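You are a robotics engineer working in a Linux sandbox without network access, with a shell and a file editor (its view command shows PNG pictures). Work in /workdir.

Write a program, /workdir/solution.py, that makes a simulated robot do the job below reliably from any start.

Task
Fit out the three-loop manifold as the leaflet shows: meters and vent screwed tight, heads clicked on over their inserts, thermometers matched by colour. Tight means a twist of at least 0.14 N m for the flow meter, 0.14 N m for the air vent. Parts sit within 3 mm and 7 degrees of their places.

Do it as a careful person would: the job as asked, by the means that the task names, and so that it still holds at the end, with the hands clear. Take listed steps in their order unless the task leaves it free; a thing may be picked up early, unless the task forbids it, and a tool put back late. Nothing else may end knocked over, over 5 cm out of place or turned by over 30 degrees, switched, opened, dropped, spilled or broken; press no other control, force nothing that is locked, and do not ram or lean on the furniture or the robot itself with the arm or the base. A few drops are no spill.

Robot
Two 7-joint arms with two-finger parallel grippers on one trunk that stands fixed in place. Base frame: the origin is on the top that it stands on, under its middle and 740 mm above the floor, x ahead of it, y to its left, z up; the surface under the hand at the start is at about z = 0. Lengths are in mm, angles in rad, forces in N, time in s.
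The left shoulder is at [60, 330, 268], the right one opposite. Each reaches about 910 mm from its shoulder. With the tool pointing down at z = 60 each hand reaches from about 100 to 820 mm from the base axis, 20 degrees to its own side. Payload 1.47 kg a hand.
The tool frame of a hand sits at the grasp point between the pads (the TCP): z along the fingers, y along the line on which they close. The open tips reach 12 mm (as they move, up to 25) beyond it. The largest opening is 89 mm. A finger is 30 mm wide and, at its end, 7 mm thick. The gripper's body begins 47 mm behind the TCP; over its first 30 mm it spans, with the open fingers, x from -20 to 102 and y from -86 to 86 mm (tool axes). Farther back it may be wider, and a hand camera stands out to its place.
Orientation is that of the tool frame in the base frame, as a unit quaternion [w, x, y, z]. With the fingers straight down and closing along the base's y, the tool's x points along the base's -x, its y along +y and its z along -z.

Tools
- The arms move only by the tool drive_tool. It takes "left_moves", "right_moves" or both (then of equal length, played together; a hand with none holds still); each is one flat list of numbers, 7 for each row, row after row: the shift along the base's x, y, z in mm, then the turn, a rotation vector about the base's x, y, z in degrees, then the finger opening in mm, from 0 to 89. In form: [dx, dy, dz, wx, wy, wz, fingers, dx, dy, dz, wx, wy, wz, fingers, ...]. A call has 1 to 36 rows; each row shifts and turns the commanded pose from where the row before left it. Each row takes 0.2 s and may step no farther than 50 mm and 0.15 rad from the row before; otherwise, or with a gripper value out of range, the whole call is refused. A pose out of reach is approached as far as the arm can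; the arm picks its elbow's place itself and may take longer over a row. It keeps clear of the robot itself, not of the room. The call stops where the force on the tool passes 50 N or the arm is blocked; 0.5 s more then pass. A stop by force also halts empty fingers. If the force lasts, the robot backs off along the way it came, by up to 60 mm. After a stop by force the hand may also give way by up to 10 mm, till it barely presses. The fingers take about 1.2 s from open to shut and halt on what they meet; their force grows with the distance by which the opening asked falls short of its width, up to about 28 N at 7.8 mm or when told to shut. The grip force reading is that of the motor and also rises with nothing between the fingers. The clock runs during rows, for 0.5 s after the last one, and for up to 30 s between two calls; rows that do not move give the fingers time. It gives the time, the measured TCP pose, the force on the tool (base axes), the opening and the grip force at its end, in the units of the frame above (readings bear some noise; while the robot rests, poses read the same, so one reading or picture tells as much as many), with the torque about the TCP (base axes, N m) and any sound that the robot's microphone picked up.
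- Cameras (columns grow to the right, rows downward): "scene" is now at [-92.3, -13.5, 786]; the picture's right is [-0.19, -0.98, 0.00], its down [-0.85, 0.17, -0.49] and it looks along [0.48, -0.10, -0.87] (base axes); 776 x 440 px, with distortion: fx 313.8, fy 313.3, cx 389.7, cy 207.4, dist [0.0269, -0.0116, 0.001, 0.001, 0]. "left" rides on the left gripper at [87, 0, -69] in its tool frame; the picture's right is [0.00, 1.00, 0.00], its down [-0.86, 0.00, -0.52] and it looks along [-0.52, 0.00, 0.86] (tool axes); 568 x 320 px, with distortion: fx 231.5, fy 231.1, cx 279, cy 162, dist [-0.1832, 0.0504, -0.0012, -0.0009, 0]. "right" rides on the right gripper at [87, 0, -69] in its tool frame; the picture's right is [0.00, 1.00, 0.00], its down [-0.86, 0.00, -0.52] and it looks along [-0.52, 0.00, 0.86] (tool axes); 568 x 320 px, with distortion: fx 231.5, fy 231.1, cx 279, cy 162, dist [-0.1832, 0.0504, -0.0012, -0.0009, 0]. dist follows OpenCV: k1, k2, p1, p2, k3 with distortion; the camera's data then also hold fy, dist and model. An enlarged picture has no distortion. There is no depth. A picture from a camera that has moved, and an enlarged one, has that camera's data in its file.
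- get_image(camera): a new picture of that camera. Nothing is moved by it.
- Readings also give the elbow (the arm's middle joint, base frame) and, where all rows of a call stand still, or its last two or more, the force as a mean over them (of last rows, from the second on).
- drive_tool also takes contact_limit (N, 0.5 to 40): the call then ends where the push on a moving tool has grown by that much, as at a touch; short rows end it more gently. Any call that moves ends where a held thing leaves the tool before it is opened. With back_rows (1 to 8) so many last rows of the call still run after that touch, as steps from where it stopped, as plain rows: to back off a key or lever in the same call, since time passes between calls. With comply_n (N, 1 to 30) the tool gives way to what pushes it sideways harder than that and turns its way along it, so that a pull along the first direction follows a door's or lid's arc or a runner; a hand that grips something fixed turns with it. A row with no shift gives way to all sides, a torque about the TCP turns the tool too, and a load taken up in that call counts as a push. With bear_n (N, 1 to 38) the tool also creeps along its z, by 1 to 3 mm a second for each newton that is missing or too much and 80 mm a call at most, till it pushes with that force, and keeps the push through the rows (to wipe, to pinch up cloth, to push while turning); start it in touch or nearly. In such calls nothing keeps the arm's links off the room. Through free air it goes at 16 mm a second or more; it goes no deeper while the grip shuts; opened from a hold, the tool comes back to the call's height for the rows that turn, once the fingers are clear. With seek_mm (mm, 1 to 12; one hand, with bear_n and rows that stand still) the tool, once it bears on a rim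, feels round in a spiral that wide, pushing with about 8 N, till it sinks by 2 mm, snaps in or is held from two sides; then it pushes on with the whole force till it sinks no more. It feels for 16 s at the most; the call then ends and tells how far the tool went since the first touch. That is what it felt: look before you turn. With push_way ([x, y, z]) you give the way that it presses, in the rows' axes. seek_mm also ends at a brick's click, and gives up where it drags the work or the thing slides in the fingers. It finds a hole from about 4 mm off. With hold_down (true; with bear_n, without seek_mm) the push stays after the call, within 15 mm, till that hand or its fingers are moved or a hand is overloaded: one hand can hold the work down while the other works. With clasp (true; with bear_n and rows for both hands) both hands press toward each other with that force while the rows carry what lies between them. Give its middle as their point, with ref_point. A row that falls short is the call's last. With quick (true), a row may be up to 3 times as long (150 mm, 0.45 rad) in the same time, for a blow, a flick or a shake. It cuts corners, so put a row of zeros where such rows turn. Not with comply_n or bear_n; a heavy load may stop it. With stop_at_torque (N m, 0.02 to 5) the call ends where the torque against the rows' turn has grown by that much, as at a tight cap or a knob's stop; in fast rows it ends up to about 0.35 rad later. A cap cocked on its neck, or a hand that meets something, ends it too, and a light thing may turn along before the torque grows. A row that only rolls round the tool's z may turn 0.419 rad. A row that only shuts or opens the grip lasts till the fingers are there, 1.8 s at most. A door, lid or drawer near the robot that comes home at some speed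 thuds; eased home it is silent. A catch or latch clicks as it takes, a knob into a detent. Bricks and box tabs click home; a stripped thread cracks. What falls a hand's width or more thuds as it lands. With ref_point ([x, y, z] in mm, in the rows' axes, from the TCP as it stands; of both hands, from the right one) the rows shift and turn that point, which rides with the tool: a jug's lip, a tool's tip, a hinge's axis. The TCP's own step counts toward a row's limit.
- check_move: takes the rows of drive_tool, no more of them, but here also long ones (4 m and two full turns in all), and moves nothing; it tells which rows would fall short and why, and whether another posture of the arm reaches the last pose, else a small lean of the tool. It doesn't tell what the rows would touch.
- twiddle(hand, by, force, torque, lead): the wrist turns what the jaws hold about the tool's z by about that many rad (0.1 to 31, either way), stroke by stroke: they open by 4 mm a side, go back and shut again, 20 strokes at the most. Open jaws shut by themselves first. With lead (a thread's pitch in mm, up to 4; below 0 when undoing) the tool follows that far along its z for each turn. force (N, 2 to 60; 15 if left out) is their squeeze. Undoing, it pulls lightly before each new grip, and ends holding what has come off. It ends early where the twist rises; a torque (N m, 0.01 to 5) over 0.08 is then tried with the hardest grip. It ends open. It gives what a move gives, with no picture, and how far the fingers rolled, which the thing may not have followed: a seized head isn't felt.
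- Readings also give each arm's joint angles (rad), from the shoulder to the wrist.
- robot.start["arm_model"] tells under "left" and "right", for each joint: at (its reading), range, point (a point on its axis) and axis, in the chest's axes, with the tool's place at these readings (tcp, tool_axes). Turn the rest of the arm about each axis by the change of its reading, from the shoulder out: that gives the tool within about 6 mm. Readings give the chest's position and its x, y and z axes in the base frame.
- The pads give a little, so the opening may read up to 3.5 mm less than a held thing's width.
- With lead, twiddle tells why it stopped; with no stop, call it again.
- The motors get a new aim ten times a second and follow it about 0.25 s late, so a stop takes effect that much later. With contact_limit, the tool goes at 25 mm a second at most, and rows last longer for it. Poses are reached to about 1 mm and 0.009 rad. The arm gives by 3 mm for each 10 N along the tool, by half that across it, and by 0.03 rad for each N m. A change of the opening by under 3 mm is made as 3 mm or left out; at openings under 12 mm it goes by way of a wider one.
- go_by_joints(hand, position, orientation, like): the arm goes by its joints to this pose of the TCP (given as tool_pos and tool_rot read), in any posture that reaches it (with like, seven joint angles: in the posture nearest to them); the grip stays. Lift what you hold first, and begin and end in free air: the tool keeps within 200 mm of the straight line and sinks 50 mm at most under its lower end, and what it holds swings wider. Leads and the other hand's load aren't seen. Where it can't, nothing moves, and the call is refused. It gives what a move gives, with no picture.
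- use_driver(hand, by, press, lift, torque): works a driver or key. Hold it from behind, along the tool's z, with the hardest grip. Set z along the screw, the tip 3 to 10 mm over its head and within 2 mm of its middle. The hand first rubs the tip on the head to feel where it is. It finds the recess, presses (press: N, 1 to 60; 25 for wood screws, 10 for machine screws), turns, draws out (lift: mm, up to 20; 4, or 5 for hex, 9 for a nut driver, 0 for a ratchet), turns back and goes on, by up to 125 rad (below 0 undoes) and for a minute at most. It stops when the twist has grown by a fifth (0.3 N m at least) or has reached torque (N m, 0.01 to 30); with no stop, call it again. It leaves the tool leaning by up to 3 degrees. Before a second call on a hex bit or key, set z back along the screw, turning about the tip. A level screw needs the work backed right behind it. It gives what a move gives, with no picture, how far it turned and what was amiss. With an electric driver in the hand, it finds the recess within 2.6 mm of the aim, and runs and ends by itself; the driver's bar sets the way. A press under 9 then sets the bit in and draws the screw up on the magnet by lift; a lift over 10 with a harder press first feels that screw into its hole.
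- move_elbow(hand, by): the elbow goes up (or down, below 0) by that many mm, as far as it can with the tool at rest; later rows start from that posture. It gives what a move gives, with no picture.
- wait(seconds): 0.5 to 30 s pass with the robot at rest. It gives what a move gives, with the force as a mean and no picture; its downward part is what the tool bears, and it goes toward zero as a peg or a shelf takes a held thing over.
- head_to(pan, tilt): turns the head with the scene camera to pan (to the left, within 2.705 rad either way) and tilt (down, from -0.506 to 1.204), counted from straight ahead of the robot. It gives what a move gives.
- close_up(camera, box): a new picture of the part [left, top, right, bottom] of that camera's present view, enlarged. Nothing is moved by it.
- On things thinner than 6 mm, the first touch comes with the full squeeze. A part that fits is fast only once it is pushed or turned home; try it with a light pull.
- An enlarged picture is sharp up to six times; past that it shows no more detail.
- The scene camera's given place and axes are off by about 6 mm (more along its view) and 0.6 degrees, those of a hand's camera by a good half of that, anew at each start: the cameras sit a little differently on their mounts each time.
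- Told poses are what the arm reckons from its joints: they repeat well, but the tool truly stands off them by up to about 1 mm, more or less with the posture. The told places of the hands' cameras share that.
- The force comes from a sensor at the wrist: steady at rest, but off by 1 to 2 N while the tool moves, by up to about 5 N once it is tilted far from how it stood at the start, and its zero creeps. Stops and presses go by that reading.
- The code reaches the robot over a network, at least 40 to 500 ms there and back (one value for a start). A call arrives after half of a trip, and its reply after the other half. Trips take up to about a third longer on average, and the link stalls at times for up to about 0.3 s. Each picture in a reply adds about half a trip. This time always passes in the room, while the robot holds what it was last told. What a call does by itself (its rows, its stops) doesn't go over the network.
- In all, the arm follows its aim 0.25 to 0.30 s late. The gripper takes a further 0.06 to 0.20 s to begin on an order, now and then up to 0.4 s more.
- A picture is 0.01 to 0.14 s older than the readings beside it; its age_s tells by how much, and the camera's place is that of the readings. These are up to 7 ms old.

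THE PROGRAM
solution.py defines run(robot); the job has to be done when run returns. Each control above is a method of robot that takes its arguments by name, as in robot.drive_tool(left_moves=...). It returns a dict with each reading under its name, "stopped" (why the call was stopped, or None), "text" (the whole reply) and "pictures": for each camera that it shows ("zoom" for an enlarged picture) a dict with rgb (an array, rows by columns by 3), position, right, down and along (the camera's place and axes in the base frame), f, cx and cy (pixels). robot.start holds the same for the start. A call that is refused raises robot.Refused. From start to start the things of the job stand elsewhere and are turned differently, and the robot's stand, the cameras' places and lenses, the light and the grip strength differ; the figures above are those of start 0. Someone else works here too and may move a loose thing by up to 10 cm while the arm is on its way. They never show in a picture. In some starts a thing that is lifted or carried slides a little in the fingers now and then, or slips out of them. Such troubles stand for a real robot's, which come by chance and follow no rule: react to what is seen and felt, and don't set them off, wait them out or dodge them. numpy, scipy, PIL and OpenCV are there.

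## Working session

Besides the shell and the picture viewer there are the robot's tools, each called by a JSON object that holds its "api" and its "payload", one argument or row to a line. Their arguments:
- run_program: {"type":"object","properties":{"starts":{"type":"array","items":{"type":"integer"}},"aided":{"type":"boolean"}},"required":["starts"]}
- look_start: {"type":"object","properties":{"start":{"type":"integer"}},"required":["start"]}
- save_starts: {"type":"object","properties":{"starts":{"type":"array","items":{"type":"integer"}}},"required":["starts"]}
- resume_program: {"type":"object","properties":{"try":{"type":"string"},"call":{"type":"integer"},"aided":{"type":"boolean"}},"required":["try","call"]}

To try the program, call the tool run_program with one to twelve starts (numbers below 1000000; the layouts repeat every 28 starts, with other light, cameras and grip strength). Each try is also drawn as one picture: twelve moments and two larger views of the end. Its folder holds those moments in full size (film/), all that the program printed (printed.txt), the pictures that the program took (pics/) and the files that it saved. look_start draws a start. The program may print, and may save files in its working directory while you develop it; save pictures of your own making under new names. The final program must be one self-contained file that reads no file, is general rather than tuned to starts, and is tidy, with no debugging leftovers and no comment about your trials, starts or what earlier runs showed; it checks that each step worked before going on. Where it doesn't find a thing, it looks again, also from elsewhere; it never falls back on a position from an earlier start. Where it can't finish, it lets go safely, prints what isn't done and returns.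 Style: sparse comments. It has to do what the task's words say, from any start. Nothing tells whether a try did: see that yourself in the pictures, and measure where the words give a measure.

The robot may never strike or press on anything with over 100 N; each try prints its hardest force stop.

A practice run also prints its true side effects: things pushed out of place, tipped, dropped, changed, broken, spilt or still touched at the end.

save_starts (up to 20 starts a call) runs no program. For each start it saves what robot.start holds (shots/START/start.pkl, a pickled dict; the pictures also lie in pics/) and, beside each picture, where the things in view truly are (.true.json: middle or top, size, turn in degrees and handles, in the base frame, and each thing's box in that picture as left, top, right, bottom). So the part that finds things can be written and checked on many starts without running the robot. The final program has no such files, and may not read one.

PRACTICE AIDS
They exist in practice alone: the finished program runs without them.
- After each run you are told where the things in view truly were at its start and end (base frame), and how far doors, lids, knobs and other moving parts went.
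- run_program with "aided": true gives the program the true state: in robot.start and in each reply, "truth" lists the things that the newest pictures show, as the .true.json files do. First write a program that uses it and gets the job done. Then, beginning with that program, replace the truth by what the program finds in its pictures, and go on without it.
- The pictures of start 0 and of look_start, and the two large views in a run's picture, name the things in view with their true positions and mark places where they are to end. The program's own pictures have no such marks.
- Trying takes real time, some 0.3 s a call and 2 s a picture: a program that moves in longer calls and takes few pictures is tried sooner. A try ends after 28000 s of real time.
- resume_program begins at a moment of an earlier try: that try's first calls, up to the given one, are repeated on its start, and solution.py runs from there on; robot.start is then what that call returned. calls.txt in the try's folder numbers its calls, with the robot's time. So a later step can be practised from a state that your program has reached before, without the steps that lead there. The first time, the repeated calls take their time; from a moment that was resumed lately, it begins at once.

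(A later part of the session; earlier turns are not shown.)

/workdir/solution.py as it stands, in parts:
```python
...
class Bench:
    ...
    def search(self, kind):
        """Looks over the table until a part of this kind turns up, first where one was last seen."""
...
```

```bash
cd /workdir && cat src/8_plan.py
```

```text
# ---------------------------------------------------------------- choosing grasps

STEEPEST = rad(67)
AZIMUTHS = rad(np.arange(0, 360, 15))
RELEASE = 9
MARGINS = (1.3, 2.5, 4.5, 7.0)      # choices for the play of each finger on its way down


@dataclass(eq=False)
class Hold:
    """A part between the pads: the tool's pose in the part's frame."""
    kind: Kind
    p: np.ndarray
    R: np.ndarray
    width: float
    cost: float = 0.0
    is_firm: bool = True

    def part_at(self, p, R):
        """The part's pose when the tool has this one."""
        return p - R @ self.R.T @ self.p, R @ self.R.T

    @property
    def balls(self):
        body = self.kind.body
        balls = np.array([(0, 0, z, r + 1) for z0, z1, r, *_ in body.tiers
                          for z in np.linspace(z0 + 3, z1 - 3, int((z1 - z0) / 14) + 2)])
        return np.hstack([(balls[:, :3] - self.p) @ self.R, balls[:, 3:]])


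@cache
def side_holds(kind):
    """Ways to hold a part across its axis."""
    found = []
    for rank, (z0, z1, r) in enumerate(kind.grips):
        tip, balls = tip_reach(2 * r), hand_balls(2 * r + 3.2)
        line = Z * np.linspace(z0, z1, 30)[:, None]
        anchors = np.linspace(z0, z1, 7)[1::2] if z1 - z0 > 20 else [(z0 + z1) / 2]
        leans = rad([0, 15, 28, 37, 45, 53, 62, 76, 90, 105, 120, 135, 150, 165, 180])
        for lean, flip, anchor, across, depth in grid(leans, (0, np.pi), anchors, (-9, -4.5, 0, 4.5, 9), (2, 5, 9, 15)):
            R = spin(1, lean) @ DOWN @ spin(2, flip)
            p = Z * anchor - R @ vec(across, 0, tip - depth)
            x, _, z = ((line - p) @ R).T
            inset = np.min([15 - np.abs(x), tip - z, z - tip + PAD_LENGTH], 0)
            length = (z1 - z0) * (inset > 1.5).mean()
            if length > 6 and (distance(kind.body.shapes, carried(balls, p, R), 50) - balls[:, 3]).min() > 1.3:
                cost = 0.08 * max(min(z1 - z0, 20) - length, 0) + 0.1 * max(8 - inset.max(), 0) + 0.01 * abs(across)
                found.append(Hold(kind, p, R, 2 * r, cost + 1.5 * rank))
    return found


@cache
def pinches(kind):
    """Ways to pinch a lying part askew or by its ends; they serve to move it aside."""
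    found = []
    middle = Z * kind.body.length / 2
    skin = kind.body.surface(1.0) - middle
    for skew in rad([angle for angle in range(10, 360, 10) if angle != 180]):
        R = spin(1, np.pi / 2) @ DOWN @ spin(2, skew)
        x, y, z = (skin @ R).T
        ends = [(x[end], z[end]) for end in (y < y.min() + 1.2, y > y.max() - 1.2)]
        width = 2 * round(np.ptp(y) / 2)
        for across, depth in grid(np.arange(-16, 17, 4), (0, 3, 7, 11)):
            insets = [np.minimum(15 - np.abs(x + across), depth + 1 - z) for x, z in ends]
            touches = [x[inset > 2.5] for (x, _), inset in zip(ends, insets)]
            if all(map(len, touches)):
                askew = np.abs(touches[0][:, None] - touches[1]).min() / width
                cost = 1.0 + 3 * askew + 0.2 * max(8 - min(map(max, insets)), 0)
                if askew < 0.45:
                    p = middle - R @ vec(across, -(y.min() + y.max()) / 2, tip_reach(width) - depth)
                    found.append(Hold(kind, p, R, width, cost, is_firm=False))
    return found


@cache
def straddles(kind):
    """Ways to set the finger tips astride a lying part, or else shut on top of it; they serve to slide it."""
    found = []
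    z0, z1, r = kind.grips[0]
    for gap, skews, cost in ((1.2 * r, (0, 180), 0.0), (0.0, range(0, 360, 15), 2.0)):
        for lean, skew, anchor in grid(rad([-50, -35, -22, -10, 0, 10, 22, 35, 50]), rad(skews), np.linspace(z0, z1, 5)[1:4]):
            R = spin(1, np.pi / 2) @ DOWN @ spin(2, skew) @ spin(1, lean)
            edge = vec(-15 * np.sign(lean), 0, tip_reach(gap))
            p = vec(np.sqrt(r ** 2 - gap ** 2 / 4), 0, anchor) - R @ edge
            found.append(Hold(kind, p, R, gap, cost + abs(lean), is_firm=False))
    return found


@cache
def touches(kind):
    """Ways to set the finger tips on top of a part: upright, or else leaning on their edge."""
    opening, top = (8, 26) if kind is INSERT else (0, kind.body.length)
    found = [Hold(kind, Z * (top + tip_reach(opening)), DOWN, opening)]
    for lean, flip in grid(rad([20, 32, 42]), (0, np.pi)):
        R = spin(1, lean) @ DOWN @ spin(2, flip)
        edge = vec(-15 * np.sign(R[2, 0]), 0, tip_reach(opening))
        found.append(Hold(kind, Z * top - R @ edge, R, opening, 2.0))
    return found


def top_hold(kind):
    """The way to hold a part from above, for screwing it."""
    low, high, radius = kind.grips[0]
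    return Hold(kind, Z * (max(low + 1, high - 24) + tip_reach(2 * radius)), DOWN, 2 * radius)


def way_up(R):
    """The way in which a tool rises without moving across its pads."""
    return unit(Z - R[..., 2:, 1] * R[..., 1])


def leeway(shapes, p, R, openings, rises=(0,)):
    """The clearance of the hand at tool poses (n) over these finger openings and heights above them."""
    balls = np.vstack([hand_balls(opening)[:None if k == 0 else -24] for k, opening in enumerate(openings)])
    centres = carried(balls, p, R)
    up = way_up(R)[:, None]
    return np.min([clearance(shapes, centres + rise * up, balls[:, 3], 8) for rise in rises], 0)


@dataclass
class Stand:
    """A tool pose at the work, and the posture above it from which the hand goes straight there."""
    p: np.ndarray
    R: np.ndarray
    rise: float
    q: np.ndarray
    cost: float


@dataclass
class Grasp:
    """How an arm takes a part, and where it lets go of it."""
    cost: float
    arm: Arm = None
    hold: Hold = None
    opening: float = 0.0
    stand: Stand = None
    setting: Stand = None


@dataclass
class Goals:
    """Poses in which a part may be left; onward(place, axis) tells how awkward it then is to go on."""
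    places: np.ndarray
    turns: np.ndarray
    costs: np.ndarray
    onward: Callable = None


class Planner:
    """Finds how one arm takes a part and, if there are goals, sets it down at one of them."""

    def __init__(self, arm, shapes, goals=None):
        self.arm, self.shapes, self.goals = arm, shapes + TRUNK, goals
        self.reaches, self.settings = {}, {}

    def stand(self, p, R, rise):
        key = tuple((p / 25).round()), tuple(R.round(2).ravel())
        if key not in self.reaches:
            low, cost = self.arm.posture(p, R, pull=0.01)
            high = None if low is None else self.arm.posture(p + rise * way_up(R), R, near=low, pull=2.0)[0]
            cost += self.arm.doubt(p, R) + 0.004 * max(norm(p - self.arm.shoulder) - 600, 0)
            self.reaches[key] = cost if high is not None and np.abs(high - low).max() < 0.7 else np.inf, low
        cost, low = self.reaches[key]
        return Stand(p, R, rise, low, cost)

    def setting(self, hold):
        """The best stand for letting go of a part that is held like this."""
        if hold not in self.settings:
            places, turns, onward = self.goals.places, self.goals.turns, self.goals.onward
            p, R = places + turns @ hold.p, turns @ hold.R
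            tilts = np.arccos(np.clip(-R[:, 2, 2], -1, 1))
            rows = np.flatnonzero((tilts < STEEPEST + 0.1) & (np.abs(R[:, 2, 1]) < 0.3))
            room = leeway(self.shapes, p[rows], R[rows], (hold.width + RELEASE, hold.width), (0, 14, 35))
            costs = self.goals.costs[rows] + 0.12 * (8 - room) + 0.5 * tilts[rows] ** 2
            best = Stand(None, None, 0, None, np.inf)
            for k in np.argsort(costs):
                if room[k] > 1.5 and costs[k] < best.cost - 0.2:
                    stand = self.stand(p[rows[k]], R[rows[k]], max(70, 125 - p[rows[k], 2]))
                    stand.cost += costs[k]
                    if onward and stand.cost < best.cost:
                        stand.cost += onward(places[rows[k]], turns[rows[k], :, 2])
                    best = min(best, stand, key=lambda choice: choice.cost)
            self.settings[hold] = best
        return self.settings[hold]

    def grasp(self, part, holds, rolls):
        """The best way to take a part by one of these holds; after failures other ways get their chance."""
        turns = part.R @ spin(2, rolls)
        usable = [hold for hold in holds
                  if not self.goals or ((self.goals.turns @ hold.R)[:, 2, 2] < -np.cos(STEEPEST)).any()]
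        if not usable or norm(part.middle - self.arm.shoulder) > 820:
            return Grasp(np.inf)
        which = np.repeat(np.arange(len(usable)), len(turns))
        p = np.concatenate([part.p + turns @ hold.p for hold in usable])
        R = np.concatenate([turns @ hold.R for hold in usable])
        widths = np.array([hold.width for hold in usable])[which]
        tilts, slopes = np.arccos(np.clip(-R[:, 2, 2], -1, 1)), np.abs(R[:, 2, 1])
        costs = np.array([hold.cost for hold in usable])[which] + 0.5 * tilts ** 2 + 2.5 * slopes
        costs += 0.5 * min(part.failures, 3) * DICE.random(len(costs))
        lowest = p[:, 2] + tip_reach(widths) * R[:, 2, 2] - 15.5 * np.abs(R[:, 2, 0]) - (widths / 2 + 9) * slopes
        rows = np.flatnonzero((tilts < STEEPEST) & (slopes < 0.53) & (lowest > 1.5))
        rows = rows[np.argsort(costs[rows])]
        near = [shape for shape in self.shapes if shape.distance(part.middle[None])[0] < 300]
        best = Grasp(np.inf)
        for start in range(0, len(rows), 400):
            chunk = rows[start:start + 400]
            if costs[chunk[0]] + 1.0 > best.cost:
                break
            slack, openings = np.zeros(len(chunk)), np.zeros(len(chunk))
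            for width in np.unique(widths[chunk]):
                for lesser, margin in zip((0,) + MARGINS, MARGINS):
                    ok = np.flatnonzero((widths[chunk] == width) & (slack >= lesser))
                    opening = width + 2 * margin
                    room = leeway(near, p[chunk[ok]], R[chunk[ok]], (opening, width))
                    ok, room = ok[room > 1], room[room > 1]
                    above = leeway(near + part.shapes, p[chunk[ok]], R[chunk[ok]], (opening,), (12, 28, 50))
                    room = np.minimum(np.minimum(room, above), margin)
                    better = room > slack[ok] - 0.3
                    slack[ok[better]], openings[ok[better]] = room[better], opening
            totals = costs[chunk] + 0.11 * np.maximum(5.5 - slack, 0) ** 2
            for k in np.argsort(totals):
                if slack[k] > 1 and totals[k] + 1.0 < best.cost:
                    row, hold = chunk[k], usable[which[chunk[k]]]
                    stand = self.stand(p[row], R[row], max(55, 85 - lowest[row]))
                    total = totals[k] + stand.cost
                    setting = self.setting(hold) if self.goals and total < best.cost else None
                    total += setting.cost if setting else 0
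                    if total < best.cost:
                        best = Grasp(total, self.arm, hold, openings[k], stand, setting)
        return best


def best_grasp(planners, part, holds, rolls=AZIMUTHS):
    grasps = [planner.grasp(part, holds, rolls) for planner in planners]
    return min(grasps, key=lambda grasp: grasp.cost, default=Grasp(np.inf))


def awkwardness(planners, kind, holds):
    """Gives the function that tells how hard it is for the planners to take a part from a pose."""
    @cache
    def cost(*pose):
        return np.clip(best_grasp(planners, Part(kind, vec(*pose[:3]), unit(vec(*pose[3:]))), holds).cost - 3, 0, 8)

    return lambda place, axis: cost(*place.round(1), *axis.round(3))


def port_goals(foot):
    return Goals(np.tile(foot, (len(AZIMUTHS), 1)), spin(2, AZIMUTHS), np.zeros(len(AZIMUTHS)))


def table_goals(part, spots, onward):
    """Poses in which a part lies or stands at these spots; on its head only if it is so already."""
    body = part.kind.body
    tilts = rad([90, 0, 180] if part.axis[2] < -0.5 else [90, 0])
    rank, azimuth, tilt = grid(np.arange(len(spots)), AZIMUTHS[::3], tilts).T
    turns = spin(2, azimuth) @ spin(1, -tilt)
    axes = turns[:, :, 2]
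    middles = spots[rank.astype(int)] * (1, 1, 0) + body.rest_height(axes[:, 2])[:, None] * Z
    wobble = {HEAD: 0.5, INSERT: 1.5}.get(part.kind, 5)
    return Goals(middles - axes * body.length / 2, turns, 0.15 * rank + wobble * (tilt == 0), onward)


def slid(points, pivot, slides):
    """Where points (n, 3) come to by slides (m, 3): shifts along x and y, and a turn about the pivot."""
    return carried(points - pivot, pivot + slides * (1, 1, 0), spin(2, slides[:, 2]))


def ways_out(shapes, part, hand, wanted):
    """Slides that give a part and the hand's balls the wanted room for being lifted, the best first, with costs."""
    skin = part.p + part.kind.body.surface(7.0) @ part.R.T
    balls = np.vstack([np.pad(skin, ((0, 0), (0, 1))), hand])
    near = [shape for shape in shapes if shape.distance(part.middle[None])[0] < 160]

    def lack(slides, rise, wanted):
        return wanted - clearance(near, slid(balls[:, :3], part.middle, slides) + rise * Z, balls[:, 3], wanted)

    def blockage(slides):
        return np.mean([lack(slides, rise, wanted) for rise in (14, 24, 36, 50, 64)], 0)

    slides = np.zeros((1, 3))
    if blockage(slides)[0] > 0.3:
        slides = grid(np.arange(-36, 37, 4), np.arange(-36, 37, 4), rad(np.arange(-60, 61, 15)))
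        least = lack(0 * slides[:1], 3, 0.5) + 1
        for share in (1, 0.5, 0.25, 0.75):
            slides = slides[lack(share * slides, 3, 0.5) < least]
    costs = blockage(slides) + 0.02 * norm(slides[:, :2], axis=1) + 0.5 * np.abs(slides[:, 2])
    order = np.argsort(costs)
    return slides[order], costs[order]


def slide_goals(shapes, part, onward):
    """Poses with more room round them to which a part can be slid."""
    slides, costs = ways_out(shapes, part, np.zeros((0, 4)), 30)
    chosen = []
    for k, slide in enumerate(slides * (1, 1, 25)):
        if len(chosen) < 16 and all(norm(slide - other) > 9 for other in [0, *slides[chosen] * (1, 1, 25)]):
            chosen.append(k)
    places = slid(part.p[None], part.middle, slides[chosen])[:, 0]
    return Goals(places, spin(2, slides[chosen, 2]) @ part.R, 0.3 * costs[chosen], onward)
```

```bash
cd /workdir && cat src/9_bench.py
```

```text
# ---------------------------------------------------------------- keeping track of the table

UNSEEN = [box((120, 800), (-800, 800), (0, 150)), box((430, 800), (-520, 520), (0, 265))]
TABLE_CELLS = grid(np.arange(0, 561, 35), np.arange(-770, 771, 35), [15])
CREDIBLE = 0.45


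@dataclass(eq=False)
class Port:
    """A place on the manifold, with the part that stands in it."""
    kind: Kind
    mouth: np.ndarray
    part: Part = None
    is_done: bool = False

    def foot(self, depth):
        return self.mouth - depth * Z

    def fill(self, depth):
        self.part = Part(self.kind, self.foot(depth), Z)


class Bench:
    """What is known of the things on the table, and the ways to look for them."""

    def __init__(self, robot):
        self.link = Link(robot)
        self.manifold, self.clutter = [], UNSEEN
        self.holders, self.parts, self.ports = [], [], []
        self.overview, self.span, self.last_seen = None, None, {}
        self.arms = [Arm(self.link, hand, self.obstacles) for hand in HANDS]
        self.arms[0].other, self.arms[1].other = self.arms[::-1]

    def fixtures(self):
        """All that is known to be neither wood nor a loose part."""
        fitted = [shape for port in self.ports if port.part for shape in port.part.shapes]
        return self.manifold[1:] + self.clutter + fitted

    def obstacles(self, *but):
        loose = [shape for part in self.parts for shape in part.shapes]
        shapes = self.manifold[:1] + self.fixtures() + self.holders + loose
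        return [shape for shape in shapes if not any(shape in part.shapes for part in but)]

    def cores(self, but):
        """The obstacles without the berth that is given to those that yield to a touch."""
        gives = {shape: 4 for part in self.parts for shape in part.shapes}
        gives |= dict.fromkeys(self.holders, 1.5) | dict.fromkeys(self.clutter, 11)
        return [shape.shrunk(gives.get(shape, 0)) for shape in self.obstacles(but)]

    def is_wanted(self, kind):
        return any(port.kind is kind and not port.is_done for port in self.ports)

    def arms_for(self, point):
        """The arms that may reach a point, the nearer one first."""
        arms = sorted(self.arms, key=lambda arm: norm(arm.shoulder - point))
        return [arm for arm in arms if norm(arm.shoulder - point) < 820]

    def look(self, arm, point, reach, half_height, slants, bearings=None, away=()):
        if bearings is None:
            bearings = np.arange(-180, 180, 45) + DICE.uniform(0, 45)
        arm.aim(point, reach, slants, bearings, away)
        arm.grip(WIDEST)
        view = arm.view(point, half_height)
        view.blinds.append(rod(arm.shoulder, link_frames(arm.hand, arm.joints)[3][0], 70))
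        return view

    def scan(self, arm, cells, first, slants):
        """Gives views that together show these cells of the table, beginning near a point."""
        while len(cells) > 1:
            seed = cells[norm(cells - first, axis=1).argmin()]
            point = cells[norm(cells - seed, axis=1) < 190].mean(0)
            try:
                view = self.look(arm, point, 400, 135, slants)
            except Trouble:
                cells = cells[(norm(cells - point, axis=1) > 60) & (norm(cells - seed, axis=1) > 40)]
                continue
            tried = norm(cells - point, axis=1) < max(50, norm(cells - point, axis=1).min() + 1)
            cells = cells[~tried & ~self.in_sight(view, cells)]
            yield view

    def in_sight(self, view, points):
        blinds = view.blinds + self.fixtures() + TRUNK
        return view.shows(view.project(points), 22) & ~hidden(blinds, points, view.eye, 0, 8, view.eye[2], 60)

    def cells(self):
        """The cells of the table on which a part may lie."""
        return TABLE_CELLS[distance(self.clutter + TRUNK, TABLE_CELLS, 10) > 5]

    def find_manifold(self):
        """A first place for the manifold from the head's camera; notes what stands round it."""
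        height, width = self.link.robot.start["pictures"]["scene"]["rgb"].shape[:2]
        for pan, tilt in ((0.0, 0.98), (0.35, 1.1), (-0.35, 1.1)):
            self.link.call("head_to", pan=pan, tilt=tilt)
            reply = self.link.call("close_up", camera="scene", box=[0, 0, width, height])
            view = View(next(iter(reply["pictures"].values())), "scene", np.ones(3), np.zeros(6))
            view.balance(table_gain(view, grid(np.arange(60, 450, 15), np.arange(-450, 450, 15), [0])))
            p, R, score = spot_manifold(view)
            if score > 3:
                self.overview, self.clutter = view, spot_leaflet(view) + spot_clutter(view)
                self.manifold = [shape.moved(p, R) for shape in manifold_shapes()]
                return p, R
        raise Trouble("the manifold is not to be seen")

    def view_ports(self, arm, middle):
        """Views of the empty manifold from all round, which also show how the camera sits on the hand."""
        views = []
        for bearing, reach, slants in ((-125, 290, (0, 22)), (-45, 220, (22, 35)), (45, 220, (0, 22)),
                                       (125, 290, (22, 35))):
            for spread in (0, 25, 50):
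                with suppress(Trouble):
                    views.append(self.look(arm, middle, reach, 100, slants, (bearing - spread, bearing + spread)))
                    break
        return views

    def take_stock(self):
        """Finds the manifold, the holders and the parts."""
        for arm in self.arms * 2:
            with suppress(Trouble):
                arm.park()
        p, R = self.find_manifold()
        cells = self.cells()
        cells = cells[(np.abs(cells[:, 1] - p[1]) < 620) & (distance(self.manifold[:1], cells, 10) > 3.1)]
        close, wide = [], {}
        for arm in self.arms:
            close += self.view_ports(arm, p + R @ vec(0, 10, 85))
            own = cells[((cells[:, 1] - p[1]) * arm.side > 150) & (cells[:, 0] > 20) & (cells[:, 0] < 500)]
            wide[arm] = list(self.scan(arm, own, p, (0, 20, 35)))
            arm.gain = np.median([table_gain(view, own * (1, 1, 0)) for view in wide[arm]], 0)
        spotted = p
        p, R, mounts = fit_manifold(close, p, R)
        self.manifold = [shape.moved(p, R) for shape in manifold_shapes()]
        self.clutter = [shape.moved(p - spotted, np.eye(3)) for shape in self.clutter]
        self.ports = [Port(kind, p + R @ mouth) for kind, mouth in PORTS]
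        for arm, views in wide.items():
            arm.mount = mounts[arm.hand]
            for view in views:
                view.remount(arm.mount)
                view.balance(arm.gain)
        for half in HOLDERS:
            known = self.obstacles() + TRUNK
            found = [find_holder(half, views, known) for views in wide.values()]
            score, holder = max(found, key=lambda choice: choice[0])
            if score > 0.3:
                self.holders.append(holder)
        for views in wide.values():
            self.note(views)
        ys = [shape.centre[1] for shape in self.holders + self.manifold + TRUNK]
        ys += [part.middle[1] for part in self.parts if part.score > CREDIBLE]
        self.span = min(ys) + 40, max(ys) - 40

    def note(self, views, near=None):
        """Takes in the parts that these views show; gives them."""
        found = find_parts(views, self.fixtures() + TRUNK, self.holders + self.manifold[:1], near)
        found = [part for part in found if distance(self.clutter + TRUNK, part.middle, 10) > 0]
        for old in list(self.parts):
            same = [new for new in found if norm(new.middle - old.middle) < (28 if new.kind is old.kind else 14)]
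            for new in same:
                new.failures = old.failures
            if same and same[0].sightings < 2 and same[0].score < min(0.5, old.score):
                found.remove(same[0])
            elif same or (near and norm((old.middle - near[0])[:2]) < 70
                          and all(self.in_sight(view, old.middle[None])[0] for view in views)):
                self.parts.remove(old)
        self.parts += found
        return found

    def inspect(self, point):
        """Takes a close look at a place from two sides; gives the parts that are there."""
        for arm in self.arms_for(point):
            with suppress(Trouble):
                views = [self.look(arm, point, 300, 85, (0, 20, 35))]
                views.append(self.look(arm, point, 290, 85, (22, 35, 0, 48), away=[views[0].eye]))
                break
        else:
            raise Trouble(f"no camera can be aimed at {point.round()}")
        for k, holder in enumerate(self.holders):
            if holder.distance(point[None])[0] < 70:
                known = [shape for shape in self.obstacles() + TRUNK if shape is not holder]
                score, found = find_holder(holder.half, views, known, holder)
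                if score > 0.4:
                    self.holders[k] = found
        return self.note(views, (point, 110))

    def search(self, kind):
        """Looks over the table until a part of this kind turns up, first where one was last seen."""
        first = self.last_seen.get(kind, self.manifold[0].centre)
        cells = self.cells()
        slants = (0, 20, 35) if DICE.random() < 0.5 else (20, 35, 0)
        for radius in (140, 330, 2000):
            inside = norm((cells - first)[:, :2], axis=1) < radius
            ring, cells = cells[inside], cells[~inside]
            for arm in self.arms_for(first * (1, 1, 0)) if radius < 2000 else self.arms:
                own = ring[ring[:, 1] * arm.side >= 0] if radius > 140 else ring
                for view in self.scan(arm, own, first, slants):
                    if any(part.kind is kind and part.score > 0.4 for part in self.note([view])):
                        return

    def promise(self, part):
        """How good a choice a part is to be taken next."""
        room = distance(self.obstacles(part) + TRUNK, part.middle, 60)
        return room + 300 * min(part.score, 0.55) - 40 * part.failures

    def check(self, guess, least=CREDIBLE):
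        """The part at a guess, freshly measured, or None."""
        found = []
        with suppress(Trouble):
            found = self.inspect(np.minimum(guess.middle, (np.inf, np.inf, 45)))
        found = [part for part in found if part.kind is guess.kind and part.score > least
                 and part.sightings and norm((part.middle - guess.middle)[:2]) < 45]
        if guess in self.parts:
            self.parts.remove(guess)
        if guess.score > CREDIBLE:
            self.last_seen[guess.kind] = guess.middle
        return min(found, key=lambda part: norm(part.middle - guess.middle), default=None)

    def locate(self, kind):
        """A loose part of this kind, freshly measured."""
        for attempt in range(6):
            guesses = [part for part in self.parts if part.kind is kind]
            if not any(guess.score > 0.4 for guess in guesses) and (attempt or not guesses):
                self.search(kind)
                guesses = [part for part in self.parts if part.kind is kind]
            if not guesses:
                break
            part = self.check(max(guesses, key=self.promise), CREDIBLE - 0.02 * attempt)
            if part:
                return part
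        raise Impasse(f"no {kind.name} is to be found")

    def free_spots(self, arm, part):
        """Places on the bare table, near a part and handy for this arm, at which it can be put down."""
        spots = grid(np.arange(100, 430, 25), np.arange(*self.span, 25), [20])
        room = distance(self.obstacles(part) + TRUNK, spots, 110)
        bare = self.overview.share(TABLE, spots[:, None] + grid((-45, 0, 45), (-45, 0, 45), [-20])).mean(1)
        stretch = np.maximum(np.abs(norm((spots - arm.shoulder)[:, :2], axis=1) - 380) - 70, 0)
        cost = 0.002 * norm(spots - part.middle, axis=1) - 0.02 * room + 5 * (room < 60) + 0.008 * stretch - bare
        cost += 0.3 * DICE.random(len(spots)) - 0.006 * distance(self.clutter, spots, 170)
        chosen = []
        for k in np.argsort(cost):
            if len(chosen) < (6 if room[k] > 60 else 2) and all(norm(spots[k] - other) > 90 for other in chosen):
                chosen.append(spots[k])
        return np.array(chosen)
```

```bash
cd /workdir && cat src/9_job.py
```

```text
# ---------------------------------------------------------------- the job

TWIST, LEAD = 0.28, 1.5     # N m to which threads are tightened, mm per turn
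APPROACH = 26               # height over a mouth at which a held part is measured for the last time
DETOUR = 2.5                # cost of putting a part down and taking it anew
HOPELESS = 17               # cost from which a part counts as hemmed in


def fit_hold(hold, view, p, R):
    """The hold as a view from the hand at this pose shows it; the part may have slid down between the pads.

    Fitted are its slide, its shifts across and along the pads, its twist, and the error of the camera's depth.
    """
    foot, axes = hold.part_at(p, R)
    pivot, sag = p + 12 * R[:, 2], -way_up(R)
    ways = np.stack([sag, R[:, 1], np.cross(sag, R[:, 1]), np.zeros(3), R @ GAZE], 1)

    def pose_of(x):
        twist = turn(R[:, 1] * x[3])
        return pivot + ways @ x + twist @ (foot - pivot), twist @ axes

    def fit_from(x, sigma, spans):
        return fit_edges(hold.kind.body, [view], pose_of, x, sigma, spans)

    best = fit_from(np.zeros(5), vec(1.2, 0.3, 1.0, 0.02, 2), (2.5, 1.2))
    for enough, slides in ((0.75, (0, 6)), (0.45, (12, 18, 24))):
        if best.support < enough:
            fits = [fit_from(vec(slide, 0, 0, angle, 0), vec(4, 0.3, 1.5, 0.15, 2), (4, 2, 1.2))
                    for slide, angle in grid(slides, (-0.2, 0, 0.2))]
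            best = max([best] + fits, key=lambda fit: fit.support + 0.07 * (fit is best) - 0.011 * abs(fit.x[0]))
    seen, axes = pose_of(best.x * (1, 1, 1, 1, 0))
    if best.support < 0.3 or (norm(seen - foot) < 1.5 and abs(best.x[3]) < 0.045):
        return hold
    return replace(hold, p=(p - seen) @ axes, R=axes.T @ R)


def line_up(arm, hold, foot):
    """The tool pose at which a part, held like this, stands upright with its foot at a point."""
    p, R = arm.pose
    R = between(hold.part_at(p, R)[1][:, 2], Z) @ R
    return foot + R @ hold.R.T @ hold.p, R


class Fitter:
    """Brings the parts to their ports one by one and fastens them."""

    def __init__(self, robot):
        self.bench = Bench(robot)

    def fit_out(self):
        self.bench.take_stock()
        for port in self.bench.ports:
            self.complete(port)

    def complete(self, port):
        impasses = 0
        for attempt in range(16):
            try:
                if port.part is None:
                    self.fetch(port, attempt)
                if port.part:
                    return self.fasten(port)
            except Trouble as trouble:
                print(f"{port.kind.name}: {trouble}")
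                self.recover()
                impasses += isinstance(trouble, Impasse)
                if impasses == 3:
                    break
        raise Trouble(f"the {port.kind.name} could not be fitted")

    def recover(self):
        """Leaves both hands empty and in free air."""
        for arm in self.bench.arms:
            for _ in range(3):
                with suppress(Trouble):
                    if self.still_holds(arm):
                        self.put_down(arm)
            with suppress(Trouble):
                if arm.hold:
                    self.lower(arm, arm.pose[0] * (1, 1, 0))
                arm.withdraw()
            arm.above = None

    # ------------------------------------------------------------ taking

    def fetch(self, port, attempt):
        """Brings a part nearer to its port: into it if it can be gripped for that, else to a better place."""
        part = self.bench.locate(port.kind)
        shapes = self.bench.obstacles(part)
        direct = best_grasp(self.port_planners(part, shapes), part, side_holds(part.kind))
        aside = self.plan_aside(part, shapes) if direct.cost > DETOUR + 1 else direct
        part.failures += 1
        if min(direct.cost, aside.cost) > HOPELESS:
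            self.unblock(part)
        elif direct.cost > aside.cost + DETOUR + attempt:
            self.move_aside(part, aside)
        else:
            self.take(part, direct)
            self.set_in(direct.arm, port, direct.setting)

    def port_planners(self, part, shapes):
        port = next(port for port in self.bench.ports if port.kind is part.kind and not port.is_done)
        return [Planner(arm, shapes, port_goals(port.foot(port.kind.entry))) for arm in self.bench.arms_for(port.mouth)]

    def table_planners(self, part, shapes, arms):
        """Planners for leaving a part on the table, so that it is easy to take from there to its port."""
        onward = awkwardness(self.port_planners(part, self.bench.obstacles(part)), part.kind, side_holds(part.kind))
        return [Planner(arm, shapes, table_goals(part, self.bench.free_spots(arm, part), onward)) for arm in arms]

    def plan_aside(self, part, shapes):
        return best_grasp(self.table_planners(part, shapes, self.bench.arms_for(part.middle)), part,
                          side_holds(part.kind) + pinches(part.kind))

    def plan_slide(self, part):
        """The best way to slide a part to where it is easy to grip."""
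        shapes, arms = self.bench.obstacles(part), self.bench.arms_for(part.middle)
        takers = [Planner(arm, shapes) for arm in arms]
        goals = slide_goals(shapes, part, awkwardness(takers, part.kind, side_holds(part.kind) + pinches(part.kind)))
        sliders = [Planner(arm, self.bench.cores(part), goals) for arm in arms]
        return best_grasp(sliders, part, straddles(part.kind), rolls=[0])

    def unblock(self, part):
        """Frees a part that is hemmed in: clears a neighbour away, takes it with little play, or slides it out."""
        bench = self.bench
        for other in sorted(bench.parts, key=lambda other: norm(other.middle - part.middle))[1:3]:
            if (other.failures < 3 and bench.is_wanted(other.kind)
                    and self.plan_aside(part, bench.obstacles(part, other)).cost < HOPELESS):
                grasp = self.plan_aside(other, bench.obstacles(other))
                if grasp.cost < HOPELESS:
                    other.failures += 1
                    return self.move_aside(other, grasp)
        tight, slide = self.plan_aside(part, bench.cores(part)), self.plan_slide(part)
        if tight.cost < slide.cost:
            self.move_aside(part, tight)
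        elif slide.arm:
            self.slide(part, slide)
        else:
            raise Impasse("it cannot be gripped")

    def move_aside(self, part, grasp):
        self.take(part, grasp)
        self.put_down(grasp.arm, grasp.setting)

    def slide(self, part, grasp):
        """Sets the finger tips astride a part and slides it."""
        arm, stand = grasp.arm, grasp.stand
        arm.grip(grasp.hold.width)
        arm.hover(stand)
        arm.missed.append(stand)
        arm.glide(stand.p + 12 * way_up(stand.R), stand.R, step=5, contact_limit=4)
        if arm.glide(stand.p - 6 * way_up(stand.R), step=1.2, contact_limit=3) and norm(arm.pose[0] - stand.p) < 5:
            foot, axes = grasp.hold.part_at(grasp.setting.p, grasp.setting.R)
            shift, twist = (foot - part.p) * (1, 1, 0), between(unit(part.axis * (1, 1, 0)), unit(axes[:, 2] * (1, 1, 0)))
            p, R = arm.pose
            arm.glide(part.p + shift + twist @ (p - part.p) - Z, twist @ R, step=3, contact_limit=10)
            self.bench.parts.remove(part)
            self.bench.parts.append(replace(part, p=part.p + shift, axis=twist @ part.axis))
        arm.withdraw()

    def take(self, part, grasp):
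        bench, arm, hold, stand = self.bench, grasp.arm, grasp.hold, grasp.stand
        arm.grip(grasp.opening)
        arm.hover(stand)
        shapes = bench.obstacles(part)
        seen = refine(part, [arm.view(part.middle, 55)], shapes)
        shift = (seen.middle - part.middle) @ stand.R[:, 1]
        if (seen.score < 0.25 and part.failures < 3) or abs(shift) > 4:
            raise Trouble("it is no longer where it was")
        target = stand.p + stand.R[:, 1] * shift * (seen.score > 0.4) * 0.7
        arm.glide(target + stand.rise * way_up(stand.R), stand.R)
        if arm.glide(target, step=3, contact_limit=4) and norm(arm.pose[0] - target) > 2.5:
            arm.missed.append(stand)
            raise Trouble("the fingers met something on their way down")
        gap = arm.grip(0)
        if not (hold.width - 4 < gap < hold.width + 2 if hold.is_firm else gap > 8):
            arm.missed += [stand] * (gap > 2.5)
            arm.grip(max(grasp.opening, gap + 4))
            raise Trouble(f"the fingers shut to {gap:.0f} mm, not on the part as planned")
        p, R = arm.pose
        miss = (p - stand.p) @ R * (1, 0, 1)
        arm.hold = replace(hold, p=hold.p + hold.R @ miss)
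        bench.parts.remove(part)
        if distance(bench.holders, part.p + 3 * part.axis, 1) > 0:
            self.ease_out(arm, part, shapes)
        arm.withdraw()

    def ease_out(self, arm, part, shapes):
        """Slides a gripped part out from under what overhangs it."""
        p, R = arm.pose
        fingers = hand_balls(arm.gap)[::2]
        slides, _ = ways_out(shapes, part, np.hstack([carried(fingers, p, R), fingers[:, 3:]]), 1.5)
        for slide in slides[:6]:
            pose = slid(p[None], part.middle, slide[None])[0, 0] + 3 * Z, spin(2, slide[2]) @ R
            if not slide.any() or arm.can_drive(arm.rows_to(*pose)):
                return slide.any() and arm.glide(*pose, step=3, contact_limit=8)

    # ------------------------------------------------------------ carrying and putting

    def still_holds(self, arm):
        if arm.hold and arm.gap < arm.hold.width - 4:
            self.bench.link.call("wait", seconds=1)
            if arm.gap < 2.5:
                self.bench.last_seen[arm.hold.kind] = arm.pose[0]
                arm.hold = None
            else:
                arm.hold = replace(arm.hold, width=arm.gap, is_firm=False)
        return arm.hold is not None

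    def measure_hold(self, arm):
        """Checks how the part sits in the fingers; tells how far its foot has strayed from what was thought."""
        if not self.still_holds(arm):
            raise Trouble("it slipped out of the fingers")
        before = self.held_part(arm)
        if arm.hold.is_firm:
            arm.hold = fit_hold(arm.hold, arm.view(before.middle, 45), *arm.pose)
        return norm(self.held_part(arm).p - before.p)

    def held_part(self, arm):
        foot, axes = arm.hold.part_at(*arm.pose)
        return Part(arm.hold.kind, foot, axes[:, 2], CREDIBLE + 0.2)

    def carry(self, arm, goals, stand):
        """Brings the held part over the stand, or else over the best of the goals that the arm gets to."""
        for _ in range(4):
            stand = stand or Planner(arm, self.bench.obstacles(), goals).setting(arm.hold)
            if stand.p is None:
                break
            with suppress(Trouble):
                arm.hover(stand)
                return stand
            self.measure_hold(arm)
            stand = None
        raise Trouble("it cannot be brought to its place as it is held")

    def let_go(self, arm):
        arm.hold = None
        arm.grip(min(arm.gap + RELEASE, WIDEST))

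    def lower(self, arm, target):
        """Lowers the held part until it bears on something, and leaves it there."""
        arm.above = arm.above or arm.pose[0][2]
        arm.glide(target, step=2, contact_limit=3)
        if self.still_holds(arm):
            self.bench.parts.append(self.held_part(arm))
            self.let_go(arm)
        arm.withdraw()

    def put_down(self, arm, stand=None):
        arm.withdraw()
        if self.measure_hold(arm) > 4:
            stand = None
        planner, = self.table_planners(self.held_part(arm), self.bench.obstacles(), [arm])
        stand = self.carry(arm, planner.goals, stand)
        arm.glide(stand.p + 22 * way_up(stand.R), stand.R, step=10, contact_limit=5)
        self.lower(arm, stand.p - 20 * way_up(stand.R))

    def set_in(self, arm, port, stand):
        """Puts the held part into the mouth of its port and lets go."""
        kind, goals = port.kind, port_goals(port.foot(port.kind.entry))
        self.carry(arm, goals, stand if self.measure_hold(arm) < 4 else None)
        for _ in range(4):
            if not arm.hold.is_firm:
                break
            stopped = arm.glide(*line_up(arm, arm.hold, port.foot(-APPROACH)), step=10, contact_limit=5)
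            if self.measure_hold(arm) > 4:
                self.carry(arm, goals, None)
            elif not stopped and self.enter(arm, port):
                if kind is INSERT:
                    arm.press(22, self.held_part(arm).p[2] - port.foot(kind.seat + 1)[2])
                port.fill(kind.entry)
                self.let_go(arm)
                return arm.withdraw()
        raise Trouble("it does not go into the port")

    def enter(self, arm, port):
        """Lowers the held part into the mouth, feeling round for it if need be; tells whether it is in."""
        def is_in():
            return arm.gap < 2.5 or port.mouth[2] - self.held_part(arm).p[2] > port.kind.caught

        arm.glide(*line_up(arm, arm.hold, port.foot(4 - APPROACH)), step=3)
        arm.glide(arm.pose[0] - (APPROACH + port.kind.entry) * Z, step=1.8, contact_limit=3)
        arm.push(9, 7)
        if not is_in():
            arm.drive(arm.rows_to(arm.pose[0]) * 4, seek_mm=5, bear_n=6, push_way=[0, 0, -1])
        return is_in()

    # ------------------------------------------------------------ fastening

    def come_over(self, port):
        """Brings a hand over the part in a port; gives its arm and the way in which it is to touch the part."""
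        bench, kind = self.bench, port.kind
        goals = port_goals(port.foot(kind.seat))
        ways = [(top_hold(kind), touches(kind)[0])] if kind in (METER, VENT) else [(t, t) for t in touches(kind)]
        for _ in range(4):
            planners = [Planner(arm, bench.obstacles(port.part), goals) for arm in bench.arms_for(port.mouth)]
            choices = [(planner.setting(hold), planner.arm, touch) for planner in planners for hold, touch in ways]
            stand, arm, touch = min(choices, key=lambda way: way[0].cost + 0.7 * way[1].is_parked + way[2].cost)
            if stand.p is None:
                break
            with suppress(Trouble):
                arm.grip(touch.width)
                arm.hover(stand)
                return arm, touch
        raise Trouble("no hand gets over its port")

    def feel(self, arm, port, touch):
        """Sets the finger tips on the part in a port; tells how far it stands above its seat."""
        seated, R = line_up(arm, touch, port.foot(port.kind.seat))
        above = seated + (port.kind.seat + 10) * Z
        if arm.pose[0][2] < above[2] - 3:
            arm.glide(vec(*arm.pose[0][:2], above[2]), step=8)
        arm.glide(above, R, step=12, contact_limit=4)
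        arm.grip(touch.width)
        arm.glide(seated - 6 * Z, step=1.5, contact_limit=2.5)
        excess = arm.pose[0][2] - seated[2]
        if excess < -4:
            port.part = None
            self.bench.last_seen[port.kind] = port.mouth
            raise Trouble("it is not in its port")
        port.fill(port.kind.seat - excess)
        return excess

    def screw(self, arm, port):
        """Turns the part in a port until it is tight."""
        hold = top_hold(port.kind)
        arm.glide(arm.pose[0] + 7 * Z)
        arm.grip(hold.width + 13)
        target = port.part.p + hold.p
        if arm.glide(target, step=3, contact_limit=4) and norm(arm.pose[0] - target) > 2.5:
            raise Trouble("the fingers do not get round it")
        for _ in range(4):
            reply = self.bench.link.call("twiddle", hand=arm.hand, by=25, force=15, torque=TWIST, lead=LEAD)
            arm.opening = arm.gap
            if "rose to the torque" in reply["text"]:
                return
        raise Trouble("it does not get tight")

    def fasten(self, port):
        """Screws or presses the part in a port home, and feels that it is."""
        arm, touch = self.come_over(port)
        excess = self.feel(arm, port, touch)
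        if port.kind in (METER, VENT):
            self.screw(arm, port)
            excess = self.feel(arm, port, touch)
        else:
            is_fast = port.kind is not HEAD
            for force in (34, 43) if port.kind in (INSERT, HEAD) else (6, 12):
                if excess > 1.2 or not is_fast:
                    is_fast |= arm.press(force, excess + 3)
                    excess = self.feel(arm, port, touch)
        arm.withdraw()
        if excess > 2:
            raise Trouble(f"it stands {excess:.0f} mm above its seat")
        port.is_done = True


def run(robot):
    fitter = Fitter(robot)
    try:
        fitter.fit_out()
    except Trouble as trouble:
        print(f"Stopped: {trouble}")
        fitter.recover()
    for arm in fitter.bench.arms:
        with suppress(Trouble):
            arm.park()
    missing = [kind.name for k, (kind, _) in enumerate(PORTS)
               if not fitter.bench.ports or not fitter.bench.ports[k].is_done]
    print("Not done: " + ", ".join(missing) if missing else "The manifold is fitted out.")
```

```bash
cd /workdir && cat dev/ed.py dev/build.py && awk 'length > 120 {print FILENAME": "FNR": "length}' src/*.py && python3 dev/build.py 9 && python3 - <<'E'
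import ast,re,collections
s=open('solution.py').read()
t=ast.parse(s)
names=collections.Counter(re.findall(r'[A-Za-z_][A-Za-z_0-9]*',s))
print([n for n,c in names.items() if c==1 and re.search(r'(def |class |import |self\.|^\s*|, )'+n+r'\b\s*(\(|=|,|:|$)',s,re.M) and not re.search(r'""".*\b'+n+r'\b',s)])
E
cat dev/harness.py | head -150
```

```text
def rep(a,b):
    global s
    assert s.count(a)==1,(s.count(a),a); s=s.replace(a,b)
def cut(a,b,new):
    global s
    i=s.index(a); j=s.index(b,i); s=s[:i]+new+s[j:]
def op(n):
    global s,f
    f='/workdir/src/'+n+'.py' if '/' not in n else n; s=open(f).read()
def cl(): open(f,'w').write(s)
import sys; sys.path.insert(0,'/workdir/dev')
from util import load_src
upto=sys.argv[1] if len(sys.argv)>1 else '9'
open('/workdir/solution.py','w').write(load_src(upto)+''.join('\n\n'+open(f).read() for f in sys.argv[2:]))
src/2_kit.py: 25: 127
src/6_scene.py: 68: 125
src/7_find.py: 184: 129
src/7_find.py: 202: 136
src/8_plan.py: 83: 126
src/9_job.py: 155: 122
['KINDS', 'borderMode', 'PAD_HALF_WIDTH', 'indices', 'return_predecessors', 'orientation', 'comply_n', 'x_scale', 'seconds', 'seek_mm', 'bear_n', 'push_way', 'run']
# ---- dev harness
import pickle as _pk, time as _tm, traceback as _tb, os as _os
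_LOG = open('log.txt', 'w'); _S = dict(truth=[], pic=0, n=0, link=None); _os.makedirs('dump', exist_ok=True)
def L(*a):
    t = _S['link'].state['t'] if _S['link'] else 0
    print(f"{t:6.1f} #{_S['n']}", *a, file=_LOG, flush=True)
def _r(v, d=1): return np.round(np.asarray(v, float), d).tolist()
def _sh(s): return (s.centre, s.R, s.half, s.is_round)
def _vw(v): return dict(camera=v.camera, told=v.told, f=v.f, centre=v.centre, jpg=cv2.imencode('.png', v.raw)[1], eye=v.eye, R=v.R, gain=v.gain_, blinds=[_sh(s) for s in v.blinds], truth=v.truth_)
def _pt(p): return (p.kind.name, p.p, p.axis, p.score, p.at_rest, p.sightings)
def _dump(tag, **k):
    name = f"{tag}_{_S['n']}_{len(_os.listdir('dump'))}"; _pk.dump(k, open(f'dump/{name}.pkl', 'wb')); return name
def _true(name, c, truth=None):
    T = [t for t in (truth or _S['truth']) if t['name'] == name]
    if not T: return 'T?'
    t = min(T, key=lambda t: norm(np.subtract(t['centre'], c)))
    return f"err {_r(c - np.array(t['centre']))} Ttilt {t['tilt']}"
def _ps(p, truth=None): return f"{p.kind.name} {_r(p.middle, 0)} tilt {np.degrees(angle_of(p.axis, Z)):.0f} sc {p.score:.2f} n{p.sightings} rest{int(p.at_rest)} {_true(p.kind.name, p.middle, truth)}"
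_call = Link.call
def _c(self, name, **k):
    _S['link'] = self
    q0 = k.get('like') and self.state[k['hand'] + '_joint angles']; t0 = self.state['t']
    try: r = _call(self, name, **k)
    except Trouble as e: L('  REFUSED', k.get('hand'), str(e)[-45:], 'from', q0 and _r(q0, 3), 'to', q0 and _r(k['like'], 3)); raise
    if q0:
        q1 = r[k['hand'] + '_joint angles']; odd = np.abs(np.subtract(q1, k['like'])).max() > 0.6
        if odd or r['stopped']: L('    go_by', 'ODD' * int(odd), k['hand'][0], r[k['hand'] + '_tool_pos'], 'from', _r(q0, 3), 'to', _r(k['like'], 3), _r(q1, 2) if odd else '', f"dt {r['t'] - t0:.1f} dq {np.abs(np.subtract(q1, q0)).max():.1f}", r['stopped'] or '')
    _S['n'] += 1
    if r.get('truth') and r.get('pictures'): _S['truth'] = r['truth']
    h = k.get('hand') or ('left' if 'left_moves' in k else 'right' if 'right_moves' in k else None)
    ex = [l[:110] for l in r['text'].split('\n') if l.startswith(('stopped', 'heard', 'fingers rolled', 'strokes')) or 'went since' in l]
    if name == 'check_move':
        if 'every row' not in r['text']: L('  check', r['text'][:300])
    elif h and not q0 and (ex or not _S.get('quiet')):
        mv = k.get(h + '_moves'); d = _r(np.reshape(mv, (-1, 7)).sum(0)[:6]) if mv else ''
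        L('   ', name[:5], h[0], d, {a: b for a, b in k.items() if a not in ('hand', 'position', 'orientation', 'like') and 'moves' not in a} or '', '->', r[h + '_tool_pos'], 'gap', r[h + '_finger_gap'], 'F', r[h + '_ft_force'], ex or '')
    return r
Link.call = _c
_bal = View.balance
def _b(self, gain): self.gain_ = np.array(gain); self.truth_ = getattr(self, 'truth_', _S['truth']); _bal(self, gain)
View.balance = _b
_fp = find_parts
def find_parts(views, known, supports, near=None):
    t0 = _tm.process_time(); out = _fp(views, known, supports, near); truth = [t for v in views for t in v.truth_]
    L('FIND', len(views), near and _r(near[0], 0), f'{_tm.process_time() - t0:.1f}s', _dump('find', views=[_vw(v) for v in views], known=[_sh(s) for s in known], supports=[_sh(s) for s in supports], near=near, out=[_pt(p) for p in out]))
    for p in out: L('      ', _ps(p, truth))
    return out
_fh = find_holder
def find_holder(half, views, known, before=None):
    s, h = _fh(half, views, known, before); L('HOLDER', _r(half), f'{s:.2f}', _r(h.centre), f'{np.degrees(rotvec(h.R)[2]):.0f}', _true('valve holder' if half[0] > 50 else 'meter holder', h.centre, [t for v in views for t in v.truth_])); return s, h
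_fm = fit_manifold
def fit_manifold(views, p, R):
    o = _fm(views, p, R); L('MANIFOLD', len(views), _r(p), _r(o[0]), _r(np.degrees(rotvec(o[1])[2])), {h: _r(m * (1, 1, 1, 57, 57, 57), 2) for h, m in o[2].items()}); return o
_fo = fit_hold
def fit_hold(hold, view, p, R):
    global fit_edges
    fe = fit_edges; fits = []
    def spy(*a, **k): f = fe(*a, **k); fits.append(f); return f
    fit_edges = spy
    try: new = _fo(hold, view, p, R)
    finally: fit_edges = fe
    m = lambda h: h.part_at(p, R)[0] + h.part_at(p, R)[1][:, 2] * h.kind.body.length / 2
    L('HOLD', hold.kind.name, 'sup', _r([f.support for f in fits], 2), 'n', fits[0].count, 'dfoot', _r(new.part_at(p, R)[0] - hold.part_at(p, R)[0]), 'dang', _r(np.degrees(angle_of(new.R[2], hold.R[2]))), 'before', _true(hold.kind.name, m(hold)), 'after', _true(hold.kind.name, m(new)), 'tilt', _r(np.degrees(angle_of(new.part_at(p, R)[1][:, 2], Z))),
      _dump('hold', view=_vw(view), p=p, R=R, hold=(hold.kind.name, hold.p, hold.R, hold.width), new=(new.p, new.R)))
    return new
def _wrap(cls, name, show):
    f = getattr(cls, name)
    def g(self, *a, **k):
        L(name.upper(), show(self, *a, **k))
        try: out = f(self, *a, **k)
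        except Trouble as e: L('!!', name, e); raise
        if isinstance(out, float): L('  =', name, round(out, 1))
        return out
    setattr(cls, name, g)
_tl = lambda R: f"tilt {np.degrees(np.arccos(-R[2, 2])):.0f}"
_wrap(Fitter, 'take', lambda s, part, g: f"{_ps(part)} arm {g.arm.hand} cost {g.cost:.1f} w {g.hold.width} firm {g.hold.is_firm} open {g.opening} at {_r(g.stand.p)} {_tl(g.stand.R)} set {_r(g.setting.p)} {_tl(g.setting.R)}")
_wrap(Fitter, 'fetch', lambda s, port, n: f"{port.kind.name} {n}")
_wrap(Fitter, 'set_in', lambda s, arm, port, st: _r(port.mouth))
_wrap(Fitter, 'put_down', lambda s, *a: '')
_wrap(Fitter, 'unblock', lambda s, *a: '')
_wrap(Fitter, 'let_go', lambda s, arm: f"foot {_r(s.held_part(arm).p)}")
_wrap(Fitter, 'enter', lambda s, arm, port: _r(port.mouth))
_wrap(Arm, 'hover', lambda s, st: f"{s.hand} {_r(st.p, 0)} {_tl(st.R)}")
_wrap(Fitter, 'fasten', lambda s, port: port.kind.name)
_wrap(Fitter, 'feel', lambda s, arm, port, t: _tl(arm.pose[1]))
_wrap(Fitter, 'recover', lambda s: '')
_wrap(Bench, 'search', lambda s, kind: kind.name)
_pr = Arm.press
def _p(self, force, depth):
    _S['quiet'] = True; tr = []; dr = self.drive; p0, f0 = self.pose[0], self.force
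    def spy(*a, **k): r = dr(*a, **k); tr.append((self.pose[0] - p0, self.force - f0, self.gap)); return r
    self.drive = spy
    try: out = _pr(self, force, depth)
    finally: del self.drive; _S['quiet'] = False
    if tr: L('PRESS', self.hand[0], force, _r(depth), 'snap' * out, 'Fz', [int(f[2]) for _, f, _ in tr], 'lat', _r(max(norm(f[:2]) for _, f, _ in tr)), 'drift', _r(max(norm(p[:2]) for p, _, _ in tr)), 'sunk', _r(-tr[-1][0][2]), 'gap', tr[-1][2])
    return out
Arm.press = _p
_bg = best_grasp
def best_grasp(planners, part, holds, **k):
    import sys
    who = sys._getframe(1).f_code.co_name
    if who == 'cost': return _bg(planners, part, holds, **k)
    t0 = _tm.process_time(); g = _bg(planners, part, holds, **k); b = _S['bench']
    L('PLAN', who, part.kind.name, len(holds), f'cost {g.cost:.1f} {_tm.process_time() - t0:.1f}s', _dump('plan', part=_pt(part), parts=[_pt(p) for p in b.parts], ports=[(p.kind.name, p.mouth, p.part and _pt(p.part), p.is_done) for p in b.ports], manifold=[_sh(s) for s in b.manifold], clutter=[_sh(s) for s in b.clutter], holders=[_sh(s) for s in b.holders], overview=_vw(b.overview), span=b.span, state={k: v for k, v in b.link.state.items() if k.startswith(('left_', 'right_'))}) if g.cost > 4 else '')
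    return g
_fo0 = Fitter.fit_out
def _fo1(self): _S['bench'] = self.bench; _fo0(self)
Fitter.fit_out = _fo1
_wrap(Fitter, 'slide', lambda s, part, g: f"{_ps(part)} arm {g.arm.hand} cost {g.cost:.1f} at {_r(g.stand.p)} {_tl(g.stand.R)} set {_r(g.setting.p)}")
_wrap(Arm, 'step_along', lambda s, r: _r(s.joints, 2))
_fw = Arm.follow
def _f(self, a, b):
    ok = _fw(self, a, b)
    if not ok: L('    STRAY', self.hand[0], _r(b, 2), _r(self.joints, 2), _r(self.pose[0] - link_frames(self.hand, b)[7][0]), _r(rotvec(self.pose[1] @ link_frames(self.hand, b)[7][1].T), 3))
    return ok
Arm.follow = _f
_tr = Arm.travel
def _t(self, goal):
    t0 = _S['link'].state['t'] if _S['link'] else 0; _S['quiet'] = True
    try: _tr(self, goal)
    except Trouble as e: L('!! travel', self.hand, e, 'from', _r(self.joints, 3), 'to', _r(goal, 3), _r(link_frames(self.hand, goal)[7][0], 0)); raise
    finally: _S['quiet'] = False
    d = np.abs(self.joints - goal).max()
    L('    TRAVEL', 'ODD' * int(d > .4), self.hand[0], _r(self.pose[0], 0), f"dev {d:.2f} dt {_S['link'].state['t'] - t0:.1f}", *((_r(goal, 2), _r(self.joints, 2)) if d > .2 else ()))
Arm.travel = _t
_rf = refine
def refine(part, views, blinds):
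    out = _rf(part, views, blinds)
    import sys
    if sys._getframe(1).f_code.co_name != 'identify':
        L('LAST', _ps(out), 'shift', _r(out.middle - part.middle), _dump('last', views=[_vw(v) for v in views], part=_pt(part), out=_pt(out), blinds=[_sh(s) for s in blinds]))
    return out
_run = run
def run(robot):
    t0 = _tm.time()
    try: _run(robot)
    except Exception: L(_tb.format_exc()); print(_tb.format_exc()[-900:])
    b = _S.get('bench')
    if b and b.ports:
        _S['link'].call('get_image', camera='scene'); bad = []
        for port in b.ports:
            c = port.foot(port.kind.seat) + Z * port.kind.body.length / 2
            T = [t for t in _S['truth'] if t['name'] == port.kind.name and norm(c - t['centre']) < 30]
            L('END', port.kind.name, [(_r(t['centre'] - c), t['tilt']) for t in T])
            if T and (norm(T[0]['centre'] - c) > 2 or T[0]['tilt'] > 3): bad.append((port.kind.name, _r(T[0]['centre'] - c), T[0]['tilt']))
        if bad: print('OFF', bad)
    print(f"sim {_S['link'].state['t']:.0f} real {_tm.time() - t0:.0f} cpu {_tm.process_time():.0f}")
```

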